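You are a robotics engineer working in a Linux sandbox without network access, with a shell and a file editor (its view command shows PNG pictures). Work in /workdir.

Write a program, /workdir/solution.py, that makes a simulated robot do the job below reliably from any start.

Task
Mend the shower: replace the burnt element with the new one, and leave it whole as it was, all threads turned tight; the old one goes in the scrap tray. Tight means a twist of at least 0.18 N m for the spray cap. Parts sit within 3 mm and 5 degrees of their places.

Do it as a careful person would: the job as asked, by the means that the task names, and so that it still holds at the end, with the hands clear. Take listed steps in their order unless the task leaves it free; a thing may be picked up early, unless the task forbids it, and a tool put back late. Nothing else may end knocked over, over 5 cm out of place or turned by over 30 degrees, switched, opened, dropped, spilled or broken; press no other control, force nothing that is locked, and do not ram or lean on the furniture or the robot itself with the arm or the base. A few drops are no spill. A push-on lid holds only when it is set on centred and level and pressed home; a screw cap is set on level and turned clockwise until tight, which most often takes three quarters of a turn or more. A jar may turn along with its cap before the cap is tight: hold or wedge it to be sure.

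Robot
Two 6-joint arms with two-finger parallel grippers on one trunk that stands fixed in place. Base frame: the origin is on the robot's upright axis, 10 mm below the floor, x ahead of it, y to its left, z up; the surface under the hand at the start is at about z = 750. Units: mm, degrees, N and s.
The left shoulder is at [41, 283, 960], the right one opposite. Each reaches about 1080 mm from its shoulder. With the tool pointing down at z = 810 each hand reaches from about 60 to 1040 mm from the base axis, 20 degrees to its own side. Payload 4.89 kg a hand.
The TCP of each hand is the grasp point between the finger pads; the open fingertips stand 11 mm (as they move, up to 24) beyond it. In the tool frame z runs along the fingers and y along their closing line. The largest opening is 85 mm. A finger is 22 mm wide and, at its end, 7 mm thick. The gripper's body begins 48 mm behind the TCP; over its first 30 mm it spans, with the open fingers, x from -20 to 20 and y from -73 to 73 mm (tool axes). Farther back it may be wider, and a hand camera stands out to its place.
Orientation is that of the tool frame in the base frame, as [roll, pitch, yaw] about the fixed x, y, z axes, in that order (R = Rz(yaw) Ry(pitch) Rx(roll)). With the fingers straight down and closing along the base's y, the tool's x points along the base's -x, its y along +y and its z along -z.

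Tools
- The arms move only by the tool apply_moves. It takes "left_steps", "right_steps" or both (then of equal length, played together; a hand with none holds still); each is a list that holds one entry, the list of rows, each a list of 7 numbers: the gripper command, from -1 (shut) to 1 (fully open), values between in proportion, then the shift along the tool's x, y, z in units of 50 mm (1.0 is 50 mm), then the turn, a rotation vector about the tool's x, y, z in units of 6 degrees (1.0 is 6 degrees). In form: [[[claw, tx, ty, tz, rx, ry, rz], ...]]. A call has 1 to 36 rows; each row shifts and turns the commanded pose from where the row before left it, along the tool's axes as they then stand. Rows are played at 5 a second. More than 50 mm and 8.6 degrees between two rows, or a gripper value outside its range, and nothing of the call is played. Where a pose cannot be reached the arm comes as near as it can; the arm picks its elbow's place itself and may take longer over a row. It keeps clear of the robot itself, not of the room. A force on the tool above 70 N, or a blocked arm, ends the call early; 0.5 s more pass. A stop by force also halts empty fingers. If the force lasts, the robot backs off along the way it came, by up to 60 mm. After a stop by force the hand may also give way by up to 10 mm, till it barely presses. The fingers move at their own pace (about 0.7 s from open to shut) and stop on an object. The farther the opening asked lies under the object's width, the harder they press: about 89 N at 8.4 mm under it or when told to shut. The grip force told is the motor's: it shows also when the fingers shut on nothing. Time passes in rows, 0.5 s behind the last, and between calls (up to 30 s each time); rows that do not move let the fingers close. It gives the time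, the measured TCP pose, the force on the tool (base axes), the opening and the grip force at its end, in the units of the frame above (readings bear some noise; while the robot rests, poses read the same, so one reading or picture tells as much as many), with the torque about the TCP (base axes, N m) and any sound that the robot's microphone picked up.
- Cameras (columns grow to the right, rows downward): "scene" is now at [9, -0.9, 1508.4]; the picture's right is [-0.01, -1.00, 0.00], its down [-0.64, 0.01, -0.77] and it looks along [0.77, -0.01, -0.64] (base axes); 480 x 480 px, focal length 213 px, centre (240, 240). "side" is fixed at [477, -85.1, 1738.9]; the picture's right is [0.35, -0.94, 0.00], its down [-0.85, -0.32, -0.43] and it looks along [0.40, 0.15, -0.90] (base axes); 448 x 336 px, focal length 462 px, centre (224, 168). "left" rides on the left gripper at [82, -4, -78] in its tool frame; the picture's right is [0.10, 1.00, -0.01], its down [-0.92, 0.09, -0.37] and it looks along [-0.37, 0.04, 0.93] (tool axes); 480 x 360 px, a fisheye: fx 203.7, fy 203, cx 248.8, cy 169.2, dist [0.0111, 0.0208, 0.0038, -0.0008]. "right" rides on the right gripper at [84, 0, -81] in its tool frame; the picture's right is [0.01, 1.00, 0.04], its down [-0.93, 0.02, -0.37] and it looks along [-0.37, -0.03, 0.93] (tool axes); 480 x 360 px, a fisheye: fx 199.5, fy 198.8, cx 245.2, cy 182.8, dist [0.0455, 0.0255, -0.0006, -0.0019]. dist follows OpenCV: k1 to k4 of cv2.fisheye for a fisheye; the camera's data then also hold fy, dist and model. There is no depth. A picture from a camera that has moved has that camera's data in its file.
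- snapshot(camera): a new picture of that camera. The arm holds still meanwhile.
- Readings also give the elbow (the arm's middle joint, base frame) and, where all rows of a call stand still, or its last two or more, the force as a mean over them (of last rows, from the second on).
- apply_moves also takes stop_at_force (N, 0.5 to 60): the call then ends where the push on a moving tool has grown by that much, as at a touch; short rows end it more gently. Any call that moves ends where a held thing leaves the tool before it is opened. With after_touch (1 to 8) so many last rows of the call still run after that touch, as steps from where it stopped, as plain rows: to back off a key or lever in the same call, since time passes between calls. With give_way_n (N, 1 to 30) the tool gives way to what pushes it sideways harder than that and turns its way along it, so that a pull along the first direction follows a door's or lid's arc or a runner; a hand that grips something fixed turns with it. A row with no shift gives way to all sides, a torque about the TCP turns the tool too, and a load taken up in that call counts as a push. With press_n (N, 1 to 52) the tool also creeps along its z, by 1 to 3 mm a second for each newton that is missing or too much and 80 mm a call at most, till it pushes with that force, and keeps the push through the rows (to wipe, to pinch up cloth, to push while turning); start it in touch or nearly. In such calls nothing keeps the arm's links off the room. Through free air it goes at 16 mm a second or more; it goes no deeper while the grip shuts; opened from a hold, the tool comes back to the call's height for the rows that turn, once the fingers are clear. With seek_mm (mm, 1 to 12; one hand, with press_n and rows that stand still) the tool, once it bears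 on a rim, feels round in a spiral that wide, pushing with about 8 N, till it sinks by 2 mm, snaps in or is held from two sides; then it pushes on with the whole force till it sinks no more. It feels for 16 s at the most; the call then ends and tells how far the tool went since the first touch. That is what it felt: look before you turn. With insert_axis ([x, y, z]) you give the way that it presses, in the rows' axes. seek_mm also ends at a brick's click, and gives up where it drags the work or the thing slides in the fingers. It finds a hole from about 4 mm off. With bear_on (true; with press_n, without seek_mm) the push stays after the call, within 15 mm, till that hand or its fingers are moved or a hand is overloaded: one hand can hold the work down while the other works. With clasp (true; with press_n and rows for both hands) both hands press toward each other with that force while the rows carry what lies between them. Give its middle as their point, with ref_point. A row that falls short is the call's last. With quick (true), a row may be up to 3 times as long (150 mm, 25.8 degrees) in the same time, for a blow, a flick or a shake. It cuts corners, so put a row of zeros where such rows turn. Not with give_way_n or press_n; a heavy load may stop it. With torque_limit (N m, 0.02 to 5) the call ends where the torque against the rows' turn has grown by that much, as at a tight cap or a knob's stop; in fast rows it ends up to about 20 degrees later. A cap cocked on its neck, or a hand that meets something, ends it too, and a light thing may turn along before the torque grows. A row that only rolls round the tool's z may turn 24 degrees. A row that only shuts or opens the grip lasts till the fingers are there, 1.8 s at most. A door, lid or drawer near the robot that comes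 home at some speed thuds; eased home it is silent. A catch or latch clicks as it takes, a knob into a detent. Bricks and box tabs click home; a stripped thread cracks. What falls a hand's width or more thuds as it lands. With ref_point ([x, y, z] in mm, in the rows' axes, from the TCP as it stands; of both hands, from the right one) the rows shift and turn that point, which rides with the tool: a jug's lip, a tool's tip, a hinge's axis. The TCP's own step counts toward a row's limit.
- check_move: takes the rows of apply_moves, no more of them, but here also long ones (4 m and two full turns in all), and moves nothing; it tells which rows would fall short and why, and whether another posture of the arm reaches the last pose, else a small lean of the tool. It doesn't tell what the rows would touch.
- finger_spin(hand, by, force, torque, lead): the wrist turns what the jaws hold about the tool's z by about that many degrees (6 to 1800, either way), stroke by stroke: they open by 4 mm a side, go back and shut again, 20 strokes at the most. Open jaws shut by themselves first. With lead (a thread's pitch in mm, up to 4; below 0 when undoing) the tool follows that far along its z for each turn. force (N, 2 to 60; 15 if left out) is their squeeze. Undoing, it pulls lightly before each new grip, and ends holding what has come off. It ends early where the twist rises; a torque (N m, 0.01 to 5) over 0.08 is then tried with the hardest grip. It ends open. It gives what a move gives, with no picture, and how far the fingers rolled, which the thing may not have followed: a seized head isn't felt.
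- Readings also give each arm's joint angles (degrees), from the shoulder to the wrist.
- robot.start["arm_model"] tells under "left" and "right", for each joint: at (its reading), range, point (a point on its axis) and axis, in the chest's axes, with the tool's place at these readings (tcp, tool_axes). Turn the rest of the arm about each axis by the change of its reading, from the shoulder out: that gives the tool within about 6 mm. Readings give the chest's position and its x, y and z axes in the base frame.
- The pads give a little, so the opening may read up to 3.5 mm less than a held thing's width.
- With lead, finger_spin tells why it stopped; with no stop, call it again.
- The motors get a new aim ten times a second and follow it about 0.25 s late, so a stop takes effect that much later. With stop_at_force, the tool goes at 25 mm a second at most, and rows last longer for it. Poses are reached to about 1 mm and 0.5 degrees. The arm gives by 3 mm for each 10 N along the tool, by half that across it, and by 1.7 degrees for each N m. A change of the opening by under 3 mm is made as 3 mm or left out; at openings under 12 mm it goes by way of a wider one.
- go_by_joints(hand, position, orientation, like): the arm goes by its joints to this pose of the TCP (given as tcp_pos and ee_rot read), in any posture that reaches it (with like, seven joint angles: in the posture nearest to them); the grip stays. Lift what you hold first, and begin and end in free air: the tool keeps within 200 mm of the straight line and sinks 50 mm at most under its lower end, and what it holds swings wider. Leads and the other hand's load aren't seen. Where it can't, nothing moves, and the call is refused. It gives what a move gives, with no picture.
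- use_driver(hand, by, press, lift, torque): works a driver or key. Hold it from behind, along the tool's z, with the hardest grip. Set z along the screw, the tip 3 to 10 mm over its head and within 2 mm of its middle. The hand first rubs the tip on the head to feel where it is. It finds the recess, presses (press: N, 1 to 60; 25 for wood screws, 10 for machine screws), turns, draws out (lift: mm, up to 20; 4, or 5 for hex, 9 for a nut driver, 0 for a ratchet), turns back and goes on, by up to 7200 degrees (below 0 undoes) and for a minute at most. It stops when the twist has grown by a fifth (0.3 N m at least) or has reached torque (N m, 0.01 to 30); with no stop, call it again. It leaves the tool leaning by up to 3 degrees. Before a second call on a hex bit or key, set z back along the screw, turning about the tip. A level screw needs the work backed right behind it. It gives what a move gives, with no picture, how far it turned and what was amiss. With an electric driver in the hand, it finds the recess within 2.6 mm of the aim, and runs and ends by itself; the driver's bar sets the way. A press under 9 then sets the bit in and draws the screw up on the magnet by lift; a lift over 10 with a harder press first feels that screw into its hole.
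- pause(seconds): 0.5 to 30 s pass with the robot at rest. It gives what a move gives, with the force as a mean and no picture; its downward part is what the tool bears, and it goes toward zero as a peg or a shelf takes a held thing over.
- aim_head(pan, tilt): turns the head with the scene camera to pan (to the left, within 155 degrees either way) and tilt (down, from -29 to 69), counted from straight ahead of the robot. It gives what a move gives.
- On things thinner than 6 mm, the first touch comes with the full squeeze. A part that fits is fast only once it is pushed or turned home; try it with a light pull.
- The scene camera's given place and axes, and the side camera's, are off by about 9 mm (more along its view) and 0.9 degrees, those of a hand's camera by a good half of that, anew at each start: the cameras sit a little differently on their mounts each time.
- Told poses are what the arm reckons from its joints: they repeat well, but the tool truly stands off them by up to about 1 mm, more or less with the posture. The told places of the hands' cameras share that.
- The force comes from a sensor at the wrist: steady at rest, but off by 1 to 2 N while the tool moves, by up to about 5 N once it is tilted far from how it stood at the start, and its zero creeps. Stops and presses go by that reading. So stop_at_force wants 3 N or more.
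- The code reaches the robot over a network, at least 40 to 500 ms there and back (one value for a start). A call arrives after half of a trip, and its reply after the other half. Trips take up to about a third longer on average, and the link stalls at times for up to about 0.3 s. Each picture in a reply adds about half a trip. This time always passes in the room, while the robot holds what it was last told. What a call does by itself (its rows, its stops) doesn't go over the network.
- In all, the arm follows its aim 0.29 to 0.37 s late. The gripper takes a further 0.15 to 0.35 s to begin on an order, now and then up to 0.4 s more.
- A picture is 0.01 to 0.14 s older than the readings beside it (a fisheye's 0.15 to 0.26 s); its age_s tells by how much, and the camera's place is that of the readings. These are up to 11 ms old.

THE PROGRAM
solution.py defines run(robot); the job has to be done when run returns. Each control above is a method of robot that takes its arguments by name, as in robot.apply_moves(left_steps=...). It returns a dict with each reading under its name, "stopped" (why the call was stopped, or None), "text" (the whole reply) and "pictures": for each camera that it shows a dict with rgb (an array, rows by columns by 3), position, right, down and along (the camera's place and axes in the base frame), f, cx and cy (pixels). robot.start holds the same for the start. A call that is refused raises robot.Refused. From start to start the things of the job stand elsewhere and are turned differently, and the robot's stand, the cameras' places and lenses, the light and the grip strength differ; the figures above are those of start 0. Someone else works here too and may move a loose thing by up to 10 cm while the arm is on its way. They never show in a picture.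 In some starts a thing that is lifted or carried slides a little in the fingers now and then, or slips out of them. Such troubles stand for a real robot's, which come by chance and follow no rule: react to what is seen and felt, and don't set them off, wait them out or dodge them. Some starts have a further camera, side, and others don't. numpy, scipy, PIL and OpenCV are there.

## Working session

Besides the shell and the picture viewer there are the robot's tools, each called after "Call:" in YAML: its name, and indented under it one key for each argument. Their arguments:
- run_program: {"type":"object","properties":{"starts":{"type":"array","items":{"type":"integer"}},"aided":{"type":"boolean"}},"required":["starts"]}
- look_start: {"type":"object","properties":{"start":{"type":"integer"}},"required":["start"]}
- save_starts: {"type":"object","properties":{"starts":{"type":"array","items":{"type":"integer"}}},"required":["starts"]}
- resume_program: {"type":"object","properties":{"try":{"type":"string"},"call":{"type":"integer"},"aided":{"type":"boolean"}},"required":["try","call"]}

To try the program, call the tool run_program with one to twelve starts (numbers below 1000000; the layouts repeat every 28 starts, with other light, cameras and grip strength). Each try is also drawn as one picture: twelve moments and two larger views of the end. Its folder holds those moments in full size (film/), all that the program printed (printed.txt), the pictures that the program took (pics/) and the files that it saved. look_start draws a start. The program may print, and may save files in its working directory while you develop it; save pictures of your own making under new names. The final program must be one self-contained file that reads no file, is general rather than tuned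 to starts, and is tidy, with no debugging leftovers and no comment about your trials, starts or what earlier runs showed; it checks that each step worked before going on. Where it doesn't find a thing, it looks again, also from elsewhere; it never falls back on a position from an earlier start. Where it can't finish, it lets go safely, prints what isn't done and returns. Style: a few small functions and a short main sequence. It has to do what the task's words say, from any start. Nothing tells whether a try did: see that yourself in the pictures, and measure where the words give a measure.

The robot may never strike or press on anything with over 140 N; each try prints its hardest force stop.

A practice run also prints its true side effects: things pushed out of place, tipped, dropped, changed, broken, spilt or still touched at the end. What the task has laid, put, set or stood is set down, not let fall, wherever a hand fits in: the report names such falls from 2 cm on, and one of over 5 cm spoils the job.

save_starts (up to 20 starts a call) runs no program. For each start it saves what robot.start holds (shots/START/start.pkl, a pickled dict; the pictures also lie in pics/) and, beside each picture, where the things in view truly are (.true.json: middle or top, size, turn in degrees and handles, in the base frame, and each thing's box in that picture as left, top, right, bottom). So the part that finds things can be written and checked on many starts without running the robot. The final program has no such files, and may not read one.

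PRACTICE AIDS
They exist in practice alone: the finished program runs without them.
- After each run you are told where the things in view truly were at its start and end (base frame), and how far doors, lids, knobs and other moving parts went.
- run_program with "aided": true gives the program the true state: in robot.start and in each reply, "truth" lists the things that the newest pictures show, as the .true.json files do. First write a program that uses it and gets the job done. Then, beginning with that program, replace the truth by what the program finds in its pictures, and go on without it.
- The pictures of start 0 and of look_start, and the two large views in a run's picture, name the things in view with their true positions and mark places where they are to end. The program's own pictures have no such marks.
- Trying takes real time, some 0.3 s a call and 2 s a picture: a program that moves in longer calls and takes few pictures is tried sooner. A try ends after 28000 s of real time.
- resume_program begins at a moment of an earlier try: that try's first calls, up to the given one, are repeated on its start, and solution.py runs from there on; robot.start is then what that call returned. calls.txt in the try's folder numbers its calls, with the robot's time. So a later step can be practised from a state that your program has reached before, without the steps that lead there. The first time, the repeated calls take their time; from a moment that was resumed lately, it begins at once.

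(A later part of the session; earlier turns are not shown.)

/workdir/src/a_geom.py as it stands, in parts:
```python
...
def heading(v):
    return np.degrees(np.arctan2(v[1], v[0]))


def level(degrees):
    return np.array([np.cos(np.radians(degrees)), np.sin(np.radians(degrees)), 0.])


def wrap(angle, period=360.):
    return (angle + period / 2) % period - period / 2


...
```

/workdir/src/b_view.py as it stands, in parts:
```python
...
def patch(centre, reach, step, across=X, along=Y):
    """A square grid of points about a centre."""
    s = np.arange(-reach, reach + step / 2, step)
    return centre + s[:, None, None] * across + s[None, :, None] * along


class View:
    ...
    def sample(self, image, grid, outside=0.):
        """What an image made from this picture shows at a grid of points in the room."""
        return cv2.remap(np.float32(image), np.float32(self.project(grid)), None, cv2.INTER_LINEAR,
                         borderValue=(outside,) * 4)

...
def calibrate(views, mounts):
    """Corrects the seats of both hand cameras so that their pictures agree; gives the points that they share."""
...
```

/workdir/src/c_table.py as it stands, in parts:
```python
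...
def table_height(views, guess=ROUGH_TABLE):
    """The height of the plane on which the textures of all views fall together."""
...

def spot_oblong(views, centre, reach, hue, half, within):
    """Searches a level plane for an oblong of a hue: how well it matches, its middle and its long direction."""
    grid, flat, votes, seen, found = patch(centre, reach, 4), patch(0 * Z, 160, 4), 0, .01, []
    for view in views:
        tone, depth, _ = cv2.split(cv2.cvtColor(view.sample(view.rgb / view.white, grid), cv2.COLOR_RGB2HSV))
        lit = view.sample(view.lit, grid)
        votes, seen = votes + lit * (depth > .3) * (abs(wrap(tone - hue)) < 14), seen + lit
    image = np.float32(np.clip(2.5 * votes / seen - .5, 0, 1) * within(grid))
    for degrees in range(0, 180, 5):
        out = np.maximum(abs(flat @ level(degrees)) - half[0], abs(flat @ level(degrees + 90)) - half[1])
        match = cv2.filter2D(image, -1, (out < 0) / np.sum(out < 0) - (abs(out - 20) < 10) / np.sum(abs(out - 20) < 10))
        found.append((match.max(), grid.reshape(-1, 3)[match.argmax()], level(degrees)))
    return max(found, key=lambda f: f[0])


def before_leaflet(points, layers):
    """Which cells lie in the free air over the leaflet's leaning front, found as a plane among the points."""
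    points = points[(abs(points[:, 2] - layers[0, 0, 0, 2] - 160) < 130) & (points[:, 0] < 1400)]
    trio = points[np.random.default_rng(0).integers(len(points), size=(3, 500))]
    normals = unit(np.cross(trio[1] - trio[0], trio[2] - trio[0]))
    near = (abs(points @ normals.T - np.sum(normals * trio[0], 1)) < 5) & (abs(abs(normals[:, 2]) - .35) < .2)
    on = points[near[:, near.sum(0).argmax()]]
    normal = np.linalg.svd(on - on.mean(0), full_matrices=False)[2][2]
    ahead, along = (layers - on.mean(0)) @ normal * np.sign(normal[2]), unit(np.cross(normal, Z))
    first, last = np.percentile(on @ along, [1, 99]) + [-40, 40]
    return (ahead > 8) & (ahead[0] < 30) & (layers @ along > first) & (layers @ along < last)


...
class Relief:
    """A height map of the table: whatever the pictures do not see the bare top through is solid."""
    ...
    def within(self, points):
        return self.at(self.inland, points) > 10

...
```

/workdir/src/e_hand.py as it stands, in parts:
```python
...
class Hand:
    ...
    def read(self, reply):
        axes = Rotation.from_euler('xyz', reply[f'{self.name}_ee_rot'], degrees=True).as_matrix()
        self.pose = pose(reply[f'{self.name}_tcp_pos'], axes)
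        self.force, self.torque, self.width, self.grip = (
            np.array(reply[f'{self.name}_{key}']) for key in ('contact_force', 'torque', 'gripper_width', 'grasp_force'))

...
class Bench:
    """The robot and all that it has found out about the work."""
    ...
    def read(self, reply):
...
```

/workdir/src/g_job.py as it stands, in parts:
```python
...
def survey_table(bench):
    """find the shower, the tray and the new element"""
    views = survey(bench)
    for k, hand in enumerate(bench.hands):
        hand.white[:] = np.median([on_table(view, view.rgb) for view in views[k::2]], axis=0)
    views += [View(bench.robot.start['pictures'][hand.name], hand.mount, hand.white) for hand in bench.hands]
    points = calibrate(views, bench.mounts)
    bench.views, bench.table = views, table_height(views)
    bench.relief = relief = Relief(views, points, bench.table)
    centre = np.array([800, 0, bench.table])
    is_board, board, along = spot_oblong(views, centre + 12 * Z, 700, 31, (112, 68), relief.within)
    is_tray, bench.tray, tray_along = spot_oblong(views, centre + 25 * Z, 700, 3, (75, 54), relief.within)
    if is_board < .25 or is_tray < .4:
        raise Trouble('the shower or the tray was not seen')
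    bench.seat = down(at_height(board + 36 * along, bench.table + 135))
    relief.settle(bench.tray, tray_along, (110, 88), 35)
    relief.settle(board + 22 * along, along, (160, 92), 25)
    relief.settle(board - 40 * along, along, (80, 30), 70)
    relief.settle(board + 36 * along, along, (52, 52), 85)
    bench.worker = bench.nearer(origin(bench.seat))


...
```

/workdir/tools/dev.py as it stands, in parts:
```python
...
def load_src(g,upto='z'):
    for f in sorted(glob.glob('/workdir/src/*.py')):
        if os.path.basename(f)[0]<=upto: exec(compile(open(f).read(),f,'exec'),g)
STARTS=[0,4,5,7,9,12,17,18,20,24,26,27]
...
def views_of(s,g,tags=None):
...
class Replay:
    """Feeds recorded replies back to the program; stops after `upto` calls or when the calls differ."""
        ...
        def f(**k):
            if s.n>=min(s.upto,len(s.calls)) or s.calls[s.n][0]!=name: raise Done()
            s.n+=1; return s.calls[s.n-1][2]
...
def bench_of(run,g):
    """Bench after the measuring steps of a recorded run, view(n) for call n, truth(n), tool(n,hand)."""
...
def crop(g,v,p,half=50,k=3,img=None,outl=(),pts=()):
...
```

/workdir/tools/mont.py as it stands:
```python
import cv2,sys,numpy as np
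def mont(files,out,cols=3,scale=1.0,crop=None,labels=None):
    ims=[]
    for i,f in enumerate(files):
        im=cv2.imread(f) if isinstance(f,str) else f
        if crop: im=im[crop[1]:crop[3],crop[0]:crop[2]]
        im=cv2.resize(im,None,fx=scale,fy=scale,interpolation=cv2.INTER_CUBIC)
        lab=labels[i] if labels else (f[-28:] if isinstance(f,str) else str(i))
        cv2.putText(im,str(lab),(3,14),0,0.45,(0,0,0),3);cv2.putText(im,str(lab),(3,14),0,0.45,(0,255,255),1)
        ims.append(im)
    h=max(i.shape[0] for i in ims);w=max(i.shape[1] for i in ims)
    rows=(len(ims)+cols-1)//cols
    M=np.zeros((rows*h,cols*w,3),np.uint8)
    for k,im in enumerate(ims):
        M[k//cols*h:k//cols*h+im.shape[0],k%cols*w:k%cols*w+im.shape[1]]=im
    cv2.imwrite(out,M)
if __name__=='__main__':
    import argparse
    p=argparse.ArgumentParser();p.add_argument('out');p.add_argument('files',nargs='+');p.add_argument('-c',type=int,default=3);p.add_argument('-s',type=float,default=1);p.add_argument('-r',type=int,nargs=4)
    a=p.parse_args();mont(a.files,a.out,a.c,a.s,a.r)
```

```bash
cd /workdir && cat exp/d1.py exp/d2.py; cut -c1-230 runs/015_start11/log.txt | sed -n 25,220p
```

```text
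import sys; sys.path.insert(0,'tools')
from dev import *
g=globals(); load_src(g)
b,view,truth,tool=bench_of('015_start2',g); print(b.seat[:3,3],truth(40)['spray cap']); ims=[crop(g,view(40),origin(b.seat),150,1,pts=[origin(b.seat)])]
print(spot_holes(view(40),b.seat,50,np.arange(.88,1.13,.04)))
b,view,truth,tool=bench_of('015_start11',g); print(b.mounts)
cup=Cup(b.size); el=Element(b.size)
for n in (80,87,89):
    v=view(n); T=down(np.array(truth(n)['heating cup']['centre'])+cup.length/2*Z); c=origin(T@cup.to_middle); print(truth(n)['heating cup'])
    ims+=[crop(g,v,c,75,2,outl=[(cup,T)]),crop(g,v,c,75,2,cup.tone(v),outl=[(cup,T)])]
for n in (122,125,127): ims.append(crop(g,view(n),np.array([850,70.5,797]),25,6,pts=[np.array([850,70.5,797])]))
for n in (132,137,143):
    v=view(n); c=np.array(truth(n)['new element']['centre']); ims.append(crop(g,v,c,50,3,outl=[(el,el.lying(c,-15))]))
for n in (153,154): ims.append(crop(g,view(n),np.array([619,1,871]),150,1))
mont(ims,'v/a.png',5,1)
import sys; sys.path.insert(0,'tools')
from dev import *
g=globals(); load_src(g)
b,view,truth,tool=bench_of('015_start11',g); el=Element(b.size)
for n in (132,137,143):
    v=view(n); Tl=tool(n,'right'); c=np.array(truth(n)['new element']['centre']); m,T=el.fit([v],el.lying(c,-15),LYING)
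    print(n,'tool',origin(Tl),'fit-truth',origin(T@el.to_middle)-c,'in tool',origin(inv(Tl)@T@el.to_middle),'cam in tool',origin(inv(Tl)@v.told))
Tl=tool(153,'right'); T0=frame([619,1,871],Z,[0,-.743,-.669])@inv(el.to_middle)
m,T=el.fit([view(153)],T0,(0,2,2,2,0,0)); print('in hand',origin(inv(Tl)@T@el.to_middle),'truth in tool',origin(inv(Tl)@T0@el.to_middle))
V=[view(n) for n in (122,125,127)]
for r in (6.5,7,7.5,8,8.5,9):
    PINS=r*np.array([X,-X]); m,T=fit_socket(V,down([849.8,70,797.2]),b.size); print(r,'%.3f'%m,origin(T),heading(T[:3,0]))
r=Replay('015_start2'); b=Bench(r); survey_table(b)
grid=patch(np.array([800,0,b.table+12]),500,4); votes=0;seen=.01;H=[]
for v in b.views:
    tone,depth,_=cv2.split(cv2.cvtColor(v.sample(v.rgb/v.white,grid),cv2.COLOR_RGB2HSV)); lit=v.sample(v.lit,grid)
    votes=votes+lit*(depth>.3)*(abs(wrap(tone-31))<14); seen=seen+lit
    k=(norm((grid-[810,-160,0])[...,:2],axis=-1)<12); H.append((int(np.median(tone[k])),round(float(np.median(depth[k])),2)))
print(H); print(spot_oblong(b.views,np.array([800,0,b.table+12]),700,31,(112,68),b.relief.within))
f=lambda a:cv2.cvtColor(np.uint8(255*np.clip(a,0,1))[::-1,::-1],cv2.COLOR_GRAY2BGR)
mont([f(votes/seen),f(b.relief.at(b.relief.height,grid)/290)],'v/a.png',2,1.6)
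25 t38 survey_table/survey/move L 20  [ 779.5  480.2 1110.2] [ 144.9   -0.2 -179.9] F [ 0.2  0.  -0.4] Tz 0.09 w 85.2 g 0.1  
26 t39 survey_table/survey/move L 3  [ 779.5  480.2 1110.2] [ 144.9   -0.2 -179.9] F [ 0.4 -0.1 -0.4] Tz 0.1 w 85.2 g 0.0  
27 survey_table/survey SNAP left new eleme [818, -179, 743] y-117 t92; spray cap [850, 71, 827] y-86 t0
28 t44 survey_table/survey/move R 20  [ 779.5 -480.2 1110.5] [-145.1   -0.1 -179.9] F [-0.6 -1.9 -1.6] Tz 0.03 w 85.2 g 0.0  
29 t45 survey_table/survey/move R 3  [ 780.2 -480.2 1110.3] [-145.1   -0.1 -179.8] F [-0.2 -2.  -1.7] Tz -0.01 w 85.2 g 0.0  
30 survey_table/survey SNAP right new eleme [818, -179, 743] y-117 t92; spray cap [850, 71, 827] y-86 t0
31 t49 survey_table/survey/move L 12  [ 600.8  329.8 1128.9] [-140.1    0.3  180. ] F [1.3 1.4 0.6] Tz -0.14 w 85.2 g 0.0  
32 t50 survey_table/survey/move L 3  [ 600.   329.7 1129.9] [-140.    -0.2  180. ] F [2.1 0.9 1. ] Tz -0.23 w 85.2 g 0.1  
33 survey_table/survey SNAP left new eleme [818, -179, 743] y-117 t92; spray cap [850, 71, 827] y-86 t0
34 t53 survey_table/survey/move R 12  [ 600.1 -329.4 1129.5] [140.    0.1 179.9] F [0.1 0.5 1.3] Tz 0.04 w 85.2 g 0.0  
35 t55 survey_table/survey/move R 3  [ 600.4 -330.1 1130.1] [140.    0.1 179.9] F [0.  0.4 1. ] Tz 0.02 w 85.2 g 0.1  
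36 survey_table/survey SNAP right new eleme [818, -179, 743] y-117 t92; spray cap [850, 71, 827] y-86 t0
   > table_height 729.5
37 t63 measure_shower/rest/travel R 10  [ 480.1 -399.9 1120.1] [179.9   0.  179.9] F [ 0.5 -0.1 -0.4] Tz -0.01 w 85.2 g 0.1  
38 t64 measure_shower/rest/travel R 3  [ 480.1 -400.2 1119.1] [179.9   0.  179.9] F [ 0.1 -0.4 -0.5] Tz 0.0 w 85.2 g 0.0  
39 t69 measure_shower/look_at/travel L 17  [849.  142.  986.2] [-179.6    0.   -90.1] F [-0.6  0.   0.8] Tz 0.01 w 85.2 g 0.1  
40 t70 measure_shower/look_at/travel L 3  [849.4 142.1 984.4] [179.9  -0.1 -90.1] F [ 0.2 -0.1  0.1] Tz 0.03 w 85.2 g 0.2  
41 measure_shower/look_at SNAP left new eleme [818, -179, 743] y-117 t92; spray cap [850, 71, 827] y-86 t0
   > free_yaws (np.int64(-120), np.int64(120))
42 t74 measure_shower/travel L 13  [848.9  71.1 904.3] [179.9  -0.2 -89.7] F [ 0.5 -0.2  0.4] Tz 0.02 w 85.2 g 0.0  
43 t75 measure_shower/travel L 3  [849.1  70.2 904.5] [179.8   0.3 -90.2] F [ 0.5 -0.3  0.7] Tz 0.02 w 85.2 g 0.0  
44 measure_shower SNAP left new eleme [818, -179, 743] y-117 t92; spray cap [850, 71, 827] y-86 t0
45 t80 measure_shower/travel L 16  [848.5  70.9 904.6] [-180.     0.  -179.8] F [0.8 0.3 0.4] Tz 0.01 w 85.2 g 0.2  
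46 measure_shower SNAP left new eleme [818, -179, 743] y-117 t92; spray cap [850, 71, 827] y-86 t0
47 t85 measure_shower/travel L 22  [848.6  71.4 904.5] [180.    0.2  90.1] F [-0.3 -0.4  0.9] Tz 0.03 w 85.2 g 0.1  
48 t86 measure_shower/travel L 3  [848.8  70.6 904.9] [-180.     0.    89.8] F [-0.2  0.   0.3] Tz 0.01 w 85.2 g 0.1  
49 measure_shower SNAP left new eleme [818, -179, 743] y-117 t92; spray cap [850, 71, 827] y-86 t0
   > table_height 729.5
   > fit_holes [849.8  70.  856. ] ax[  0.   0. -90.] size 0.920
   > fit new element 0.79 mid [ 819.4 -179.8  741.5] ax[ 76. -14.   0.]
   > fit new element 0.72 mid [ 812.7 -178.2  741.5] ax[-76.7  13.3   0. ]
   > fit new element 0.23 mid [ 831.6 -183.4  755.7] ax[  0.   0. -90.]
   > find new element 0.79 mid [ 819.4 -179.8  741.5] ax[ 76. -14.   0.]
50 t96 remove_cap/reach_in/travel L 9  [850.   70.3 890.8] [180.   0.  60.] F [ 0.7 -0.6  1. ] Tz 0.02 w 79.2 g 0.0  
51 t98 remove_cap/reach_in/travel L 3  [850.   70.3 890.8] [180.   0.  60.] F [ 0.2 -0.5  0.8] Tz 0.02 w 79.2 g 0.1  
52 t101 remove_cap/reach_in/feel L 14 {'stop_at_force': 5.0} [850.1  70.1 839.8] [180.   0.  60.] F [ 0.3 -0.4  0.5] Tz 0.03 w 79.2 g 0.0  
53 t103 remove_cap/reach_in/move L 3  [850.1  70.1 839.9] [180.   0.  60.] F [ 0.1 -0.5  0.4] Tz 0.03 w 79.2 g 0.1  
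54 t105 remove_cap/reach_in/grasp/jaws L 3  [849.8  70.3 840.1] [-179.9    0.    60. ] F [0.3 0.  0.3] Tz 0.02 w 50.7 g 21.6  
55 t113 remove_cap/twist L 34  [849.6  70.1 842.1] [180.    0.1 -60.2] F [-0.6 -0.1 -3.1] Tz -0.05 w 50.7 g 21.6  
56 t114 remove_cap/move L 3  [849.6  70.1 842.1] [180.    0.1 -60.2] F [-0.6  0.  -3. ] Tz -0.03 w 50.7 g 21.4  
57 t116 remove_cap/regrip/release/jaws L 3  [849.1  69.8 843.9] [-179.8   -0.1  -60.2] F [ 0.7 -0.1  0.3] Tz 0.02 w 65.1 g 0.1  
58 t123 remove_cap/regrip/move L 32  [849.3  69.5 840.9] [-179.8    0.2   60.3] F [ 1.  -0.8 -0.2] Tz 0.03 w 65.1 g 0.1  
59 t124 remove_cap/regrip/move L 3  [850.2  70.6 842. ] [179.8  -0.1  59.8] F [0.9 0.2 0.3] Tz 0.01 w 65.1 g 0.1  
60 t127 remove_cap/regrip/grasp/jaws L 3  [850.1  70.7 842.2] [179.8  -0.1  59.8] F [0.9 0.3 0.5] Tz 0.01 w 50.7 g 21.8  
61 t134 remove_cap/twist L 34  [850.1  69.8 844.2] [179.8  -0.1 -60. ] F [ 1.   0.1 -2.5] Tz -0.05 w 50.7 g 22.1  
62 t136 remove_cap/feel L 10 {'stop_at_force': 6} [850.1  69.8 844.2] [179.8  -0.1 -60. ] F [-0.2  0.2 -2.4] Tz -0.03 w 50.7 g 21.9 STOP row 5 (left hand): the force on the tool changed by as much as was asked; the commanded pose 
63 t138 remove_cap/move L 3  [850.1  69.8 844.2] [179.8  -0.1 -60. ] F [ 0.5  0.  -0.3] Tz -0.04 w 50.7 g 22.1  
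64 t139 remove_cap/regrip/release/jaws L 3  [850.1  69.8 844.2] [179.8  -0.1 -60. ] F [1.  0.  0.2] Tz -0.01 w 65.1 g 0.1  
65 t147 remove_cap/regrip/move L 33  [850.1  69.7 844.6] [-179.9   -0.5   60.2] F [ 0.3 -0.3 -0.4] Tz 0.01 w 65.1 g 0.1  
66 t148 remove_cap/regrip/move L 3  [849.1  70.  843.9] [179.8  -0.1  60.2] F [-0.3 -0.2  0.3] Tz 0.02 w 65.1 g 0.1  
67 t151 remove_cap/regrip/grasp/jaws L 3  [849.5  69.9 844.3] [-179.9    0.2   60.2] F [ 0.4 -0.7 -0.1] Tz 0.0 w 50.7 g 22.3  
68 t158 remove_cap/twist L 33  [849.9  70.5 846.4] [-179.8    0.   -60.5] F [ 0.  -0.6  0.5] Tz 0.02 w 50.7 g 22.4  
69 t161 remove_cap/feel L 10 {'stop_at_force': 6} [849.4  70.4 854.8] [-179.8    0.   -60.5] F [ 0.  -0.8  0.1] Tz 0.01 w 50.7 g 22.0  
70 t164 remove_cap/feel L 13 {'stop_at_force': 10} [849.7  70.1 899.4] [-179.8    0.   -60. ] F [ 0.4  0.2 -0.2] Tz 0.02 w 50.7 g 22.8  
71 remove_cap/inspect SNAP left heating c [850, 71, 824] y-86 t0; new eleme [818, -179, 743] y-117 t92; spray cap [850, 70, 886] y-86 t0
   > fit_holes [850.3  69.2 915.4] ax[  0.2  -0.1 -89.8] size 0.920
   > fit spray cap 1.16 mid [850.4  69.1 886.9] ax[  0.2  -0.1 -89.8]
   > inspect [  1.1  -0.1 -16. ] ax[ 0.2  0.1 89.8] was [  0.2   0.1 -15.7] ax[ 0.2  0.1 89.8]
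72 t169 remove_cap/park/set_down/travel L 21  [629.1 278.6 810.8] [-179.6   -0.1 -179.8] F [ 0.7 -0.8  0.1] Tz 0.02 w 50.7 g 22.4  
73 t171 remove_cap/park/set_down/travel L 3  [630.6 280.  810.5] [-179.7    0.3 -179.8] F [-0.1 -0.5  0.9] Tz 0.02 w 50.7 g 22.1  
74 t173 remove_cap/park/set_down/feel L 10 {'stop_at_force': 4} [629.6 279.8 778.1] [ 179.8    0.3 -179.8] F [0.1 0.2 0.3] Tz 0.03 w 50.7 g 21.8  
75 t175 remove_cap/park/set_down/feel L 14 {'stop_at_force': 4} [629.8 279.8 773.6] [ 179.8    0.2 -179.8] F [ 0.  -0.2  0.6] Tz 0.03 w 50.7 g 21.8 STOP row 6 (left hand): the force on the tool changed by as much as was asked; the
76 t177 remove_cap/park/set_down/release/jaws L 3  [629.8 279.8 773.6] [ 179.8    0.2 -179.8] F [0.2 0.1 0.2] Tz 0.03 w 65.1 g 0.1  
77 t178 remove_cap/park/set_down/move L 4  [629.5 279.7 823.5] [ 179.8    0.2 -179.8] F [ 0.  -0.7  0.3] Tz 0.01 w 65.1 g 0.2  
78 t183 remove_cup/travel L 17  [850.8  71.2 884.9] [-179.9    0.1 -179.7] F [0.1 0.  0.1] Tz 0.01 w 85.2 g 0.1  
79 t184 remove_cup/travel L 3  [849.4  70.1 884.8] [-179.9    0.1  179.8] F [0.7 0.1 0.5] Tz 0.01 w 85.2 g 0.0  
80 remove_cup SNAP left heating c [850, 71, 824] y-86 t0; new eleme [818, -179, 743] y-117 t92; spray cap [629, 280, 760] y154 t0; burnt ele [850, 71, 816] y-86 t0
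   > fit heating cup 0.74 mid [849.8  70.  823.4] ax[  0.   0. -90.]
81 t186 remove_cup/reach_in/travel L 5  [849.5  69.9 883. ] [-179.8   -0.4  179.8] F [0.  0.2 1.5] Tz 0.01 w 63.3 g 0.1  
82 t187 remove_cup/reach_in/travel L 3  [849.8  69.6 884.5] [ 179.6    0.  -179.7] F [0.6 0.  0.1] Tz 0.01 w 63.3 g 0.1  
83 t191 remove_cup/reach_in/feel L 13 {'stop_at_force': 5.0} [850.4  69.7 835.9] [-179.8    0.1  179.8] F [0.8 0.2 0.5] Tz 0.01 w 63.3 g 0.0  
84 t192 remove_cup/reach_in/move L 3  [849.7  70.3 836.7] [-179.8    0.1 -179.7] F [0.  0.3 0.3] Tz 0.0 w 63.3 g 0.1  
85 t193 remove_cup/reach_in/move L 3  [849.7  70.1 836.6] [179.7   0.  179.8] F [0.4 0.3 0. ] Tz 0.01 w 63.3 g 0.0  
86 t195 remove_cup/reach_in/grasp/jaws L 3  [849.7  70.1 836.6] [179.7   0.  179.8] F [0.2 0.4 0.2] Tz 0.01 w 35.1 g 20.5  
87 remove_cup/inspect SNAP left heating c [850, 71, 824] y-86 t0; new eleme [818, -179, 743] y-117 t92; spray cap [629, 280, 760] y154 t0; burnt ele [850, 71, 816] y-86 t0
   > fit heating cup 0.69 mid [850.3  70.2 822.8] ax[ 15.4   0.2 -74.6]
   > inspect [  6.1   0.  -10.6] ax[-15.4  -0.   74.6] was [ -0.1   0.  -12.1] ax[-0.  0. 90.]
88 t199 remove_cup/feel L 15 {'stop_at_force': 25} [849.6  69.8 890.5] [179.7   0.  179.8] F [ 0.4 -0.7  0.1] Tz 0.0 w 35.1 g 20.0  
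89 remove_cup/inspect SNAP left heating c [850, 70, 877] y-86 t0; new eleme [818, -179, 743] y-117 t92; spray cap [629, 280, 760] y154 t0; burnt ele [850, 71, 816] y-86 t0
   > fit heating cup 0.77 mid [848.8  69.9 876.1] ax[  4.2   0.3 -85.8]
   > inspect [  2.6   0.  -10.9] ax[-4.2  0.  85.8] was [ -0.1   0.  -12.1] ax[-0.  0. 90.]
90 t203 remove_cup/park/set_down/travel L 15  [630.   99.5 807.7] [179.9  -0.2 179.8] F [ 0.8 -0.8  0.6] Tz 0.04 w 35.1 g 21.2  
91 t204 remove_cup/park/set_down/travel L 3  [630.   99.6 807.8] [-179.7   -0.1 -179.7] F [0.8 0.4 0. ] Tz 0.03 w 35.1 g 20.1  
92 t207 remove_cup/park/set_down/feel L 10 {'stop_at_force': 4} [629.5 100.5 775.6] [179.8   0.3 179.8] F [0.2 0.  0.5] Tz 0.03 w 35.1 g 20.6  
93 t209 remove_cup/park/set_down/feel L 15 {'stop_at_force': 4} [629.9 100.3 770.1] [179.8   0.3 179.8] F [0.5 0.1 1.1] Tz 0.02 w 35.1 g 20.3 STOP row 8 (left hand): the force on the tool changed by as much as was asked; the comma
94 t211 remove_cup/park/set_down/release/jaws L 3  [629.9 100.3 770.1] [179.8   0.3 179.8] F [ 0.5 -0.2  0.5] Tz 0.02 w 49.2 g 0.0  
95 t213 remove_cup/park/set_down/move L 4  [629.7 100.5 820.3] [179.8   0.3 179.8] F [ 0.   0.  -0.1] Tz 0.01 w 49.2 g 0.2  
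96 t214 remove_cup/park/set_down/move L 3  [629.6 100.5 820.1] [179.8   0.3 179.8] F [ 0.1 -0.1 -0.2] Tz 0.02 w 49.2 g 0.1  
97 t218 pull_burnt/reach_in/travel L 14  [849.9  70.9 876.4] [ 179.9    0.  -179.7] F [0.  0.4 0.8] Tz 0.02 w 49.2 g 0.1  
98 t219 pull_burnt/reach_in/travel L 3  [850.   69.9 877.6] [180.   -0.5 179.8] F [ 0.6 -0.5  0.5] Tz 0.04 w 49.2 g 0.1  
99 t222 pull_burnt/reach_in/feel L 9 {'stop_at_force': 5.0} [849.8  69.8 847.1] [-179.6    0.1  179.8] F [-0.2 -0.6  1. ] Tz 0.02 w 49.2 g 0.2  
100 t223 pull_burnt/reach_in/move L 3  [849.7  69.7 847. ] [ 179.9    0.  -179.7] F [ 0.1 -0.4  1.2] Tz 0.02 w 49.2 g 0.1  
101 t224 pull_burnt/reach_in/move L 3  [849.8  69.7 847. ] [ 179.9    0.  -179.7] F [ 0.5 -0.4  1.1] Tz 0.02 w 49.2 g 0.0  
102 t227 pull_burnt/reach_in/grasp/jaws L 3  [849.6  70.  847.1] [179.9   0.  179.9] F [-0.2 -0.2  0.6] Tz 0.03 w 21.3 g 36.4  
103 t230 pull_burnt/feel L 13 {'stop_at_force': 60} [849.6  70.4 882.3] [180.    0.  179.8] F [ 0.5 -0.2 -0.1] Tz 0.02 w 21.3 g 36.1  ['heard: pop']
104 pull_burnt SNAP left heating c [630, 101, 757] y-86 t0; new eleme [818, -179, 743] y-117 t92; spray cap [629, 280, 760] y154 t0; burnt ele [849, 71, 852] y-86 t0
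105 t234 scrap_burnt/look_at/travel L 14  [908.9 360.2 904.8] [ 179.6    0.  -179.7] F [ 0.4 -0.5  1. ] Tz 0.01 w 21.3 g 35.9  
106 t236 scrap_burnt/look_at/travel L 3  [909.7 360.1 904.8] [-179.8    0.1  179.8] F [0.1 0.1 0.3] Tz 0.03 w 21.3 g 36.0  
107 scrap_burnt/look_at SNAP left new eleme [818, -179, 743] y-117 t92; spray cap [629, 280, 760] y154 t0; burnt ele [910, 361, 874] y-86 t0
108 t241 scrap_burnt/set_down/travel L 24  [828.1 346.5 818.5] [-180.   -45.2   30.2] F [ 2.1  0.4 -0.4] Tz 0.12 w 21.3 g 35.6  
109 t243 scrap_burnt/set_down/travel L 3  [828.3 346.6 819.8] [-180.   -45.2   30.2] F [ 2.2  0.7 -0.6] Tz 0.09 w 21.3 g 36.0  
110 t245 scrap_burnt/set_down/feel L 10 {'stop_at_force': 4} [828.2 346.7 785.8] [179.6 -44.5  30. ] F [ 2.4  0.8 -0.1] Tz 0.1 w 21.3 g 36.2  
111 t248 scrap_burnt/set_down/feel L 14 {'stop_at_force': 4} [828.2 346.4 777.4] [-179.8  -44.9   29.6] F [2.1 1.1 1.4] Tz 0.04 w 21.3 g 36.6 STOP row 10 (left hand): the force on the tool changed by as much as was asked; the comm
112 t250 scrap_burnt/set_down/release/jaws L 3  [828.2 346.4 777.4] [-179.8  -44.9   29.6] F [1.9 1.2 0.7] Tz 0.02 w 37.5 g 0.0  
113 t251 scrap_burnt/set_down/move L 4  [797.  329.2 812.7] [-179.8  -44.9   29.6] F [ 1.9  1.2 -0.5] Tz 0.0 w 37.5 g 0.0  
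114 t252 scrap_burnt/set_down/move L 3  [797.5 328.3 812.7] [-179.8  -44.9   29.6] F [1.1 1.2 0.1] Tz -0.01 w 37.5 g 0.1  
115 t255 scrap_burnt/look_at/travel L 10  [784.2 320.8 874.7] [179.9  -0.2  30.1] F [0.2 0.2 0. ] Tz 0.01 w 37.5 g 0.1  
116 t257 scrap_burnt/look_at/travel L 3  [783.  321.8 874.8] [-179.9    0.3   30.1] F [ 0.3  0.1 -0.6] Tz 0.01 w 37.5 g 0.0  
117 scrap_burnt/look_at SNAP left new eleme [818, -179, 743] y-117 t92; spray cap [629, 280, 760] y154 t0; burnt ele [836, 359, 747] y116 t92
118 t258 measure_socket/rest/travel R 5  [ 479.5 -400.1 1119. ] [179.9   0.  179.9] F [ 0.2 -0.4  0.2] Tz 0.0 w 85.2 g 0.0  
119 t260 measure_socket/rest/travel R 3  [ 480.7 -400.  1120.1] [179.9   0.  179.9] F [ 0.1 -0.6  0.3] Tz -0.01 w 85.2 g 0.1  
120 t268 measure_socket/travel L 35  [849.4  69.7 851.6] [-179.8   -0.2  -89.8] F [ 0.5 -0.2  0.7] Tz 0.03 w 85.2 g 0.1  
121 t269 measure_socket/travel L 3  [850.2  69.8 851.8] [-179.8    0.3  -89.8] F [ 0.2 -0.5  0.3] Tz 0.02 w 85.2 g 0.0  
122 measure_socket SNAP left heating c [630, 101, 757] y-86 t0; new eleme [818, -179, 743] y-117 t92; spray cap [629, 280, 760] y154 t0; burnt ele [836, 359, 747] y116 t92
123 t273 measure_socket/travel L 16  [849.9  70.1 852.8] [179.9  -0.1 179.7] F [ 0.4 -0.7  0.5] Tz 0.04 w 85.2 g 0.1  
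124 t274 measure_socket/travel L 3  [849.7  69.8 851.7] [179.9  -0.1 179.7] F [ 0.2 -0.2  0.7] Tz 0.02 w 85.2 g 0.1  
125 measure_socket SNAP left heating c [630, 101, 757] y-86 t0; new eleme [818, -179, 743] y-117 t92; spray cap [629, 280, 760] y154 t0; burnt ele [836, 359, 747] y116 t92
126 t281 measure_socket/travel L 26  [849.9  70.1 852.3] [179.9   0.2  90.1] F [ 0.5 -0.2  0.6] Tz 0.03 w 85.2 g 0.0  
127 measure_socket SNAP left heating c [630, 101, 757] y-86 t0; new eleme [818, -179, 743] y-117 t92; spray cap [629, 280, 760] y154 t0
   > fit_socket 0.086 [851.5  71.4 791.5] ax[  0.   0. -90.] hd 69 guess [849.8  70.  797.2] ax[  0.   0. -90.]
128 t286 fit_element/fetch/locate/rest/travel L 24  [ 479.2  399.6 1120.1] [-179.7   -0.3 -179.7] F [ 0.3 -0.4  0.8] Tz 0.02 w 85.2 g 0.1  
129 t288 fit_element/fetch/locate/rest/travel L 3  [ 480.4  399.4 1120. ] [179.8   0.2 179.7] F [0.9 0.3 0. ] Tz 0.03 w 85.2 g 0.1  
130 t293 fit_element/fetch/locate/look_at/travel R 23  [ 853.3 -119.1  860.3] [-179.7   -0.2 -119.7] F [ 0.5 -0.6  0.6] Tz -0.01 w 85.2 g 0.1  
131 t294 fit_element/fetch/locate/look_at/travel R 3  [ 854.1 -119.2  861.2] [ 180.     0.2 -120.2] F [ 0.3 -0.7  0.4] Tz -0.01 w 85.2 g 0.0  
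132 fit_element/fetch/locate/look_at SNAP right heating c [630, 101, 757] y-86 t0; new eleme [818, -179, 743] y-117 t92; spray cap [629, 280, 760] y154 t0
   > fit new element 0.74 mid [ 818.  -179.3  741.5] ax[ 75.1 -14.9   0. ]
   > fit new element 0.54 mid [ 811.5 -177.7  741.5] ax[-74.9  15.1   0. ]
   > fit new element 0.61 mid [ 803.  -178.1  755.7] ax[  0.   0. -90.]
   > find new element 0.74 mid [ 818.  -179.3  741.5] ax[ 75.1 -14.9   0. ]
133 t297 fit_element/fetch/rest/travel L 5  [ 480.1  400.5 1118.9] [-179.7    0.2 -179.8] F [0.4 0.7 0.1] Tz 0.01 w 85.2 g 0.1  
134 t298 fit_element/fetch/rest/travel L 3  [ 479.7  400.3 1120. ] [ 179.8   -0.3 -179.8] F [ 0.3 -0.8 -0.1] Tz 0.02 w 85.2 g 0.1  
135 t303 fit_element/fetch/pick/travel R 20  [ 798.3 -169.5  802.9] [175.  -19.2 -13.1] F [ 0.4 -1.2  0.6] Tz 0.02 w 38.1 g 0.2  
136 t304 fit_element/fetch/pick/travel R 3  [ 798.2 -168.4  802.9] [175.2 -19.7 -13.2] F [ 0.5 -1.3  0.4] Tz 0.03 w 38.1 g 0.1  
137 fit_element/fetch/pick SNAP right heating c [630, 101, 757] y-86 t0; new eleme [818, -179, 743] y-117 t92; spray cap [629, 280, 760] y154 t0
   > fit new element 0.77 mid [ 819.9 -182.   741.5] ax[ 74.7 -15.3   0. ]
138 t306 fit_element/fetch/pick/move R 3  [ 799.9 -172.3  803. ] [175.2 -19.7 -13.7] F [ 0.4 -0.9  0.2] Tz 0.01 w 38.1 g 0.1  
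139 t307 fit_element/fetch/pick/move R 3  [ 800.8 -171.2  802.9] [175.5 -19.  -13.8] F [ 0.3 -1.1  0.3] Tz 0.01 w 38.1 g 0.1  
140 t311 fit_element/fetch/pick/feel R 14 {'stop_at_force': 4} [ 815.  -179.4  758.2] [175.1 -19.2 -13.7] F [ 0.3 -1.   1.1] Tz 0.01 w 38.1 g 0.1 STOP row 14 (right hand): the force on the tool changed by as much as was asked; the
141 t312 fit_element/fetch/pick/move R 3  [ 813.8 -178.8  760.7] [175.  -19.2 -13.7] F [ 0.5 -0.8  0.4] Tz -0.01 w 38.1 g 0.0  
142 t313 fit_element/fetch/pick/move R 3  [ 813.8 -178.8  760.7] [175.  -19.2 -13.7] F [ 0.5 -1.   0.3] Tz 0.0 w 38.1 g 0.1  
143 fit_element/fetch/pick SNAP right heating c [630, 101, 757] y-86 t0; new eleme [818, -179, 743] y-117 t92; spray cap [629, 280, 760] y154 t0
   > fit new element 0.77 mid [ 819.6 -182.   741.5] ax[ 74.3 -15.7   0. ]
144 t316 fit_element/fetch/pick/grasp/jaws R 3  [ 813.7 -178.9  762. ] [175.  -19.2 -13.7] F [ 1.4 -1.4  2.4] Tz 0.01 w 20.4 g 37.1  
145 t318 fit_element/fetch/pick/move R 4  [ 800.7 -171.2  803.9] [175.  -19.2 -13.7] F [ 0.2 -0.6  0.2] Tz -0.01 w 20.4 g 37.0  
146 t319 fit_element/fetch/pick/move R 3  [ 800.8 -172.4  803.6] [175.  -19.2 -13.7] F [ 0.5 -0.6 -0.4] Tz -0.02 w 20.4 g 36.4  
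   > meeting_place [620.    0.  869.5]
147 t321 fit_element/fetch/hand_over/rest/travel L 5  [ 479.7  400.3 1120. ] [ 179.8   -0.3 -179.8] F [ 0.5 -0.6  0. ] Tz 0.0 w 85.2 g 0.1  
148 t322 fit_element/fetch/hand_over/rest/travel L 3  [ 479.6  399.4 1119.1] [-179.8    0.2  179.7] F [ 0.4  0.  -0.1] Tz 0.0 w 85.2 g 0.2  
149 t328 fit_element/fetch/hand_over/travel R 26  [619.7  -9.9 889.8] [179.9  25.9 -89.9] F [0.3 0.2 1.7] Tz 0.03 w 20.1 g 37.8  
150 t330 fit_element/fetch/hand_over/travel R 3  [619.5  -9.9 888.7] [179.9  25.9 -89.9] F [0.2 0.2 1.6] Tz 0.02 w 20.1 g 36.6  
151 t334 fit_element/fetch/hand_over/travel L 18  [620.5  74.8 942.7] [-135.     0.  -179.9] F [2.4 1.4 1.1] Tz -0.26 w 50.4 g 0.0  
152 t336 fit_element/fetch/hand_over/travel L 3  [620.8  73.5 942.5] [-135.     0.  -179.9] F [2.7 1.9 0.6] Tz -0.29 w 50.4 g 0.0  
153 fit_element/fetch/hand_over SNAP right heating c [630, 101, 757] y-86 t0; new eleme [619, 1, 871] y-108 t48; spray cap [629, 280, 760] y154 t0; burnt ele [836, 359, 747] y116 t92
154 fit_element/fetch/hand_over SNAP left heating c [630, 101, 757] y-86 t0; new eleme [619, 1, 871] y-108 t48; spray cap [629, 280, 760] y154 t0; burnt ele [836, 359, 747] y116 t92
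   > fit new element 0.69 mid [619.    0.  870.2] ax[  0. -48. -42.]
155 t338 fit_element/fetch/hand_over/move R 3  [620.6 -11.1 887.6] [-180.    28.6  -90.4] F [0.3 0.4 1.4] Tz 0.03 w 20.1 g 37.1  
156 t339 fit_element/fetch/hand_over/move R 3  [620.7 -11.1 887.6] [180.   28.6 -89.9] F [0.5 0.3 1.8] Tz 0.04 w 20.1 g 36.7  
157 t343 fit_element/fetch/hand_over/feel L 19 {'stop_at_force': 6} [620.3  26.5 896.4] [-134.9    0.1 -179.9] F [2.6 2.5 1.8] Tz -0.28 w 50.4 g 0.1 STOP row 19 (left hand): the force on the tool changed by as much as was asked (h
158 t345 fit_element/fetch/hand_over/move L 5  [619.5  74.1 943.4] [-135.     0.  -179.9] F [1.9 1.  0.3] Tz -0.21 w 50.4 g 0.2  
159 t346 fit_element/fetch/hand_over/move L 3  [620.6  74.  943.4] [-135.     0.  -179.9] F [2.  0.8 0.6] Tz -0.22 w 50.4 g 0.0  
TROUBLE fit_element/fetch/hand_over the hands touched in passing the new element
Traceback (most recent call last):
  File "solution.py", line 1272, in run
    try: _run(rec)
         ~~~~^^^^^
  File "solution.py", line 1215, in run
    step(bench)
    ~~~~^^^^^^^
  File "solution.py", line 1151, in fit_element
    fetch(bench, new)
    ~~~~~^^^^^^^^^^^^
  File "solution.py", line 1137, in fetch
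    hand_over(helper, worker)
    ~~~~~~~~~^^^^^^^^^^^^^^^^
  File "solution.py", line 918, in hand_over
    raise Trouble(f'the hands touched in passing the {part.name}')
<run_path>.Trouble: the hands touched in passing the new element
```

View /workdir/start0/pics/000_side.png

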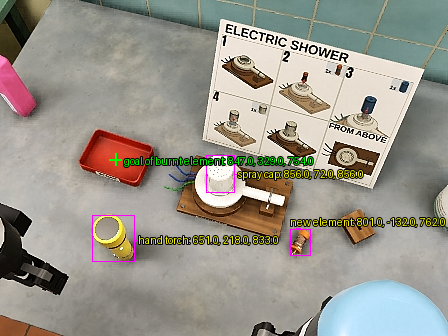

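```bash
cd /workdir && python3 - <<'E'
import re
s=open('src/c_table.py').read()
old=s[s.index("def spot_oblong"):s.index("def before_leaflet")]
new='''def spot_oblong(views, centre, reach, hue, outline, within):
    """Searches a level plane for a shape of a hue: how well it matches, its middle and its long direction."""
    grid, flat, votes, seen, found = patch(centre, reach, 4), patch(0 * Z, 160, 4), 0, .01, []
    for view in views:
        tone, depth, _ = cv2.split(cv2.cvtColor(view.sample(view.rgb / view.white, grid), cv2.COLOR_RGB2HSV))
        lit = view.sample(view.lit, grid)
        votes, seen = votes + lit * (depth > .3) * (abs(wrap(tone - hue)) < 14), seen + lit
    image = np.float32(np.clip(2.5 * votes / seen - .5, 0, 1) * within(grid))
    for degrees in range(0, 360, 5):
        out = outline(flat @ level(degrees), flat @ level(degrees + 90))
        inside, around = out < 0, abs(out - 20) < 10
        match = cv2.filter2D(image, -1, inside / inside.sum() - around / around.sum())
        found.append((match.max(), grid.reshape(-1, 3)[match.argmax()], level(degrees)))
    return max(found, key=lambda f: f[0])


def off_tray(along, across):
    return np.maximum(abs(along) - 75, abs(across) - 54)


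def off_board(along, across):
    """How far points lie off the bare wood of the board that carries the shower."""
    return np.max([abs(along) - 112, abs(across) - 68, 48 - np.hypot(along - 36, across)], axis=0)


'''
open('src/c_table.py','w').write(s.replace(old,new))
s=open('src/g_job.py').read()
s=s.replace("31, (112, 68),","31, off_board,").replace("3, (75, 54),","3, off_tray,")
open('src/g_job.py','w').write(s)
E
cat > exp/d3.py <<'E'
import sys; sys.path.insert(0,'tools')
from dev import *
g=globals(); load_src(g)
def test(s,S,z,r,c):
    qb,m,al=spot_oblong(S,np.array([800,0,z+12]),700,31,off_board,r.within)
    print(s,'board',np.round([(c-m)@al,(c-m)@np.cross(Z,al),heading(al)]),'%.2f'%qb)
for s in STARTS:
    V,T,M=views_of(s,g); S=V[:14]; P=calibrate(V,M); z=table_height(S); r=Relief(S,P,z)
    test(s,S,z,r,np.array(T['spray cap']['centre']))
for run in ('015_start2','015_start11'):
    r=Replay(run); b=Bench(r); survey_table(b); _,view,truth,tool=bench_of(run,g)
    test(run,b.views,b.table,b.relief,np.array(truth(40 if run[-1]=='2' else 41)['spray cap']['centre']))
E
time python3 exp/d3.py
cat > exp/d4.py <<'E'
import sys; sys.path.insert(0,'tools')
from dev import *
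g=globals(); load_src(g)
b,view,truth,tool=bench_of('015_start11',g); ims=[]
for n in (122,125,127):
    v=view(n); ims.append(crop(g,v,np.array([850,70.5,797]),30,6))
for n in (122,125,127):
    v=view(n); im=np.uint8(v.sample(v.rgb,patch(np.array([850,70.5,797]),22.5,.125)))[::-1,::-1,::-1].copy(); im[180,::8]=255; im[::8,180]=255; ims.append(im[:360,:360])
mont(ims,'v/a.png',3,1)
E
python3 exp/d4.py
```

```text
0 board [36.  1. 95.] 0.69
4 board [36.  5. 90.] 0.67
5 board [32.  4. 90.] 0.72
7 board [32. -1. 75.] 0.70
9 board [32.  1. 80.] 0.64
12 board [41.  0. 95.] 0.66
17 board [40.  2. 75.] 0.59
18 board [ 37.  -4. 105.] 0.69
20 board [39.  4. 80.] 0.65
24 board [38.  1. 75.] 0.63
26 board [ 32.   3. 100.] 0.70
27 board [33.  7. 80.] 0.64
015_start2 board [41.  1. 95.] 0.59
015_start11 board [35.  6. 90.] 0.70
real	1m33.136s
user	1m59.862s
sys	0m1.706s
```

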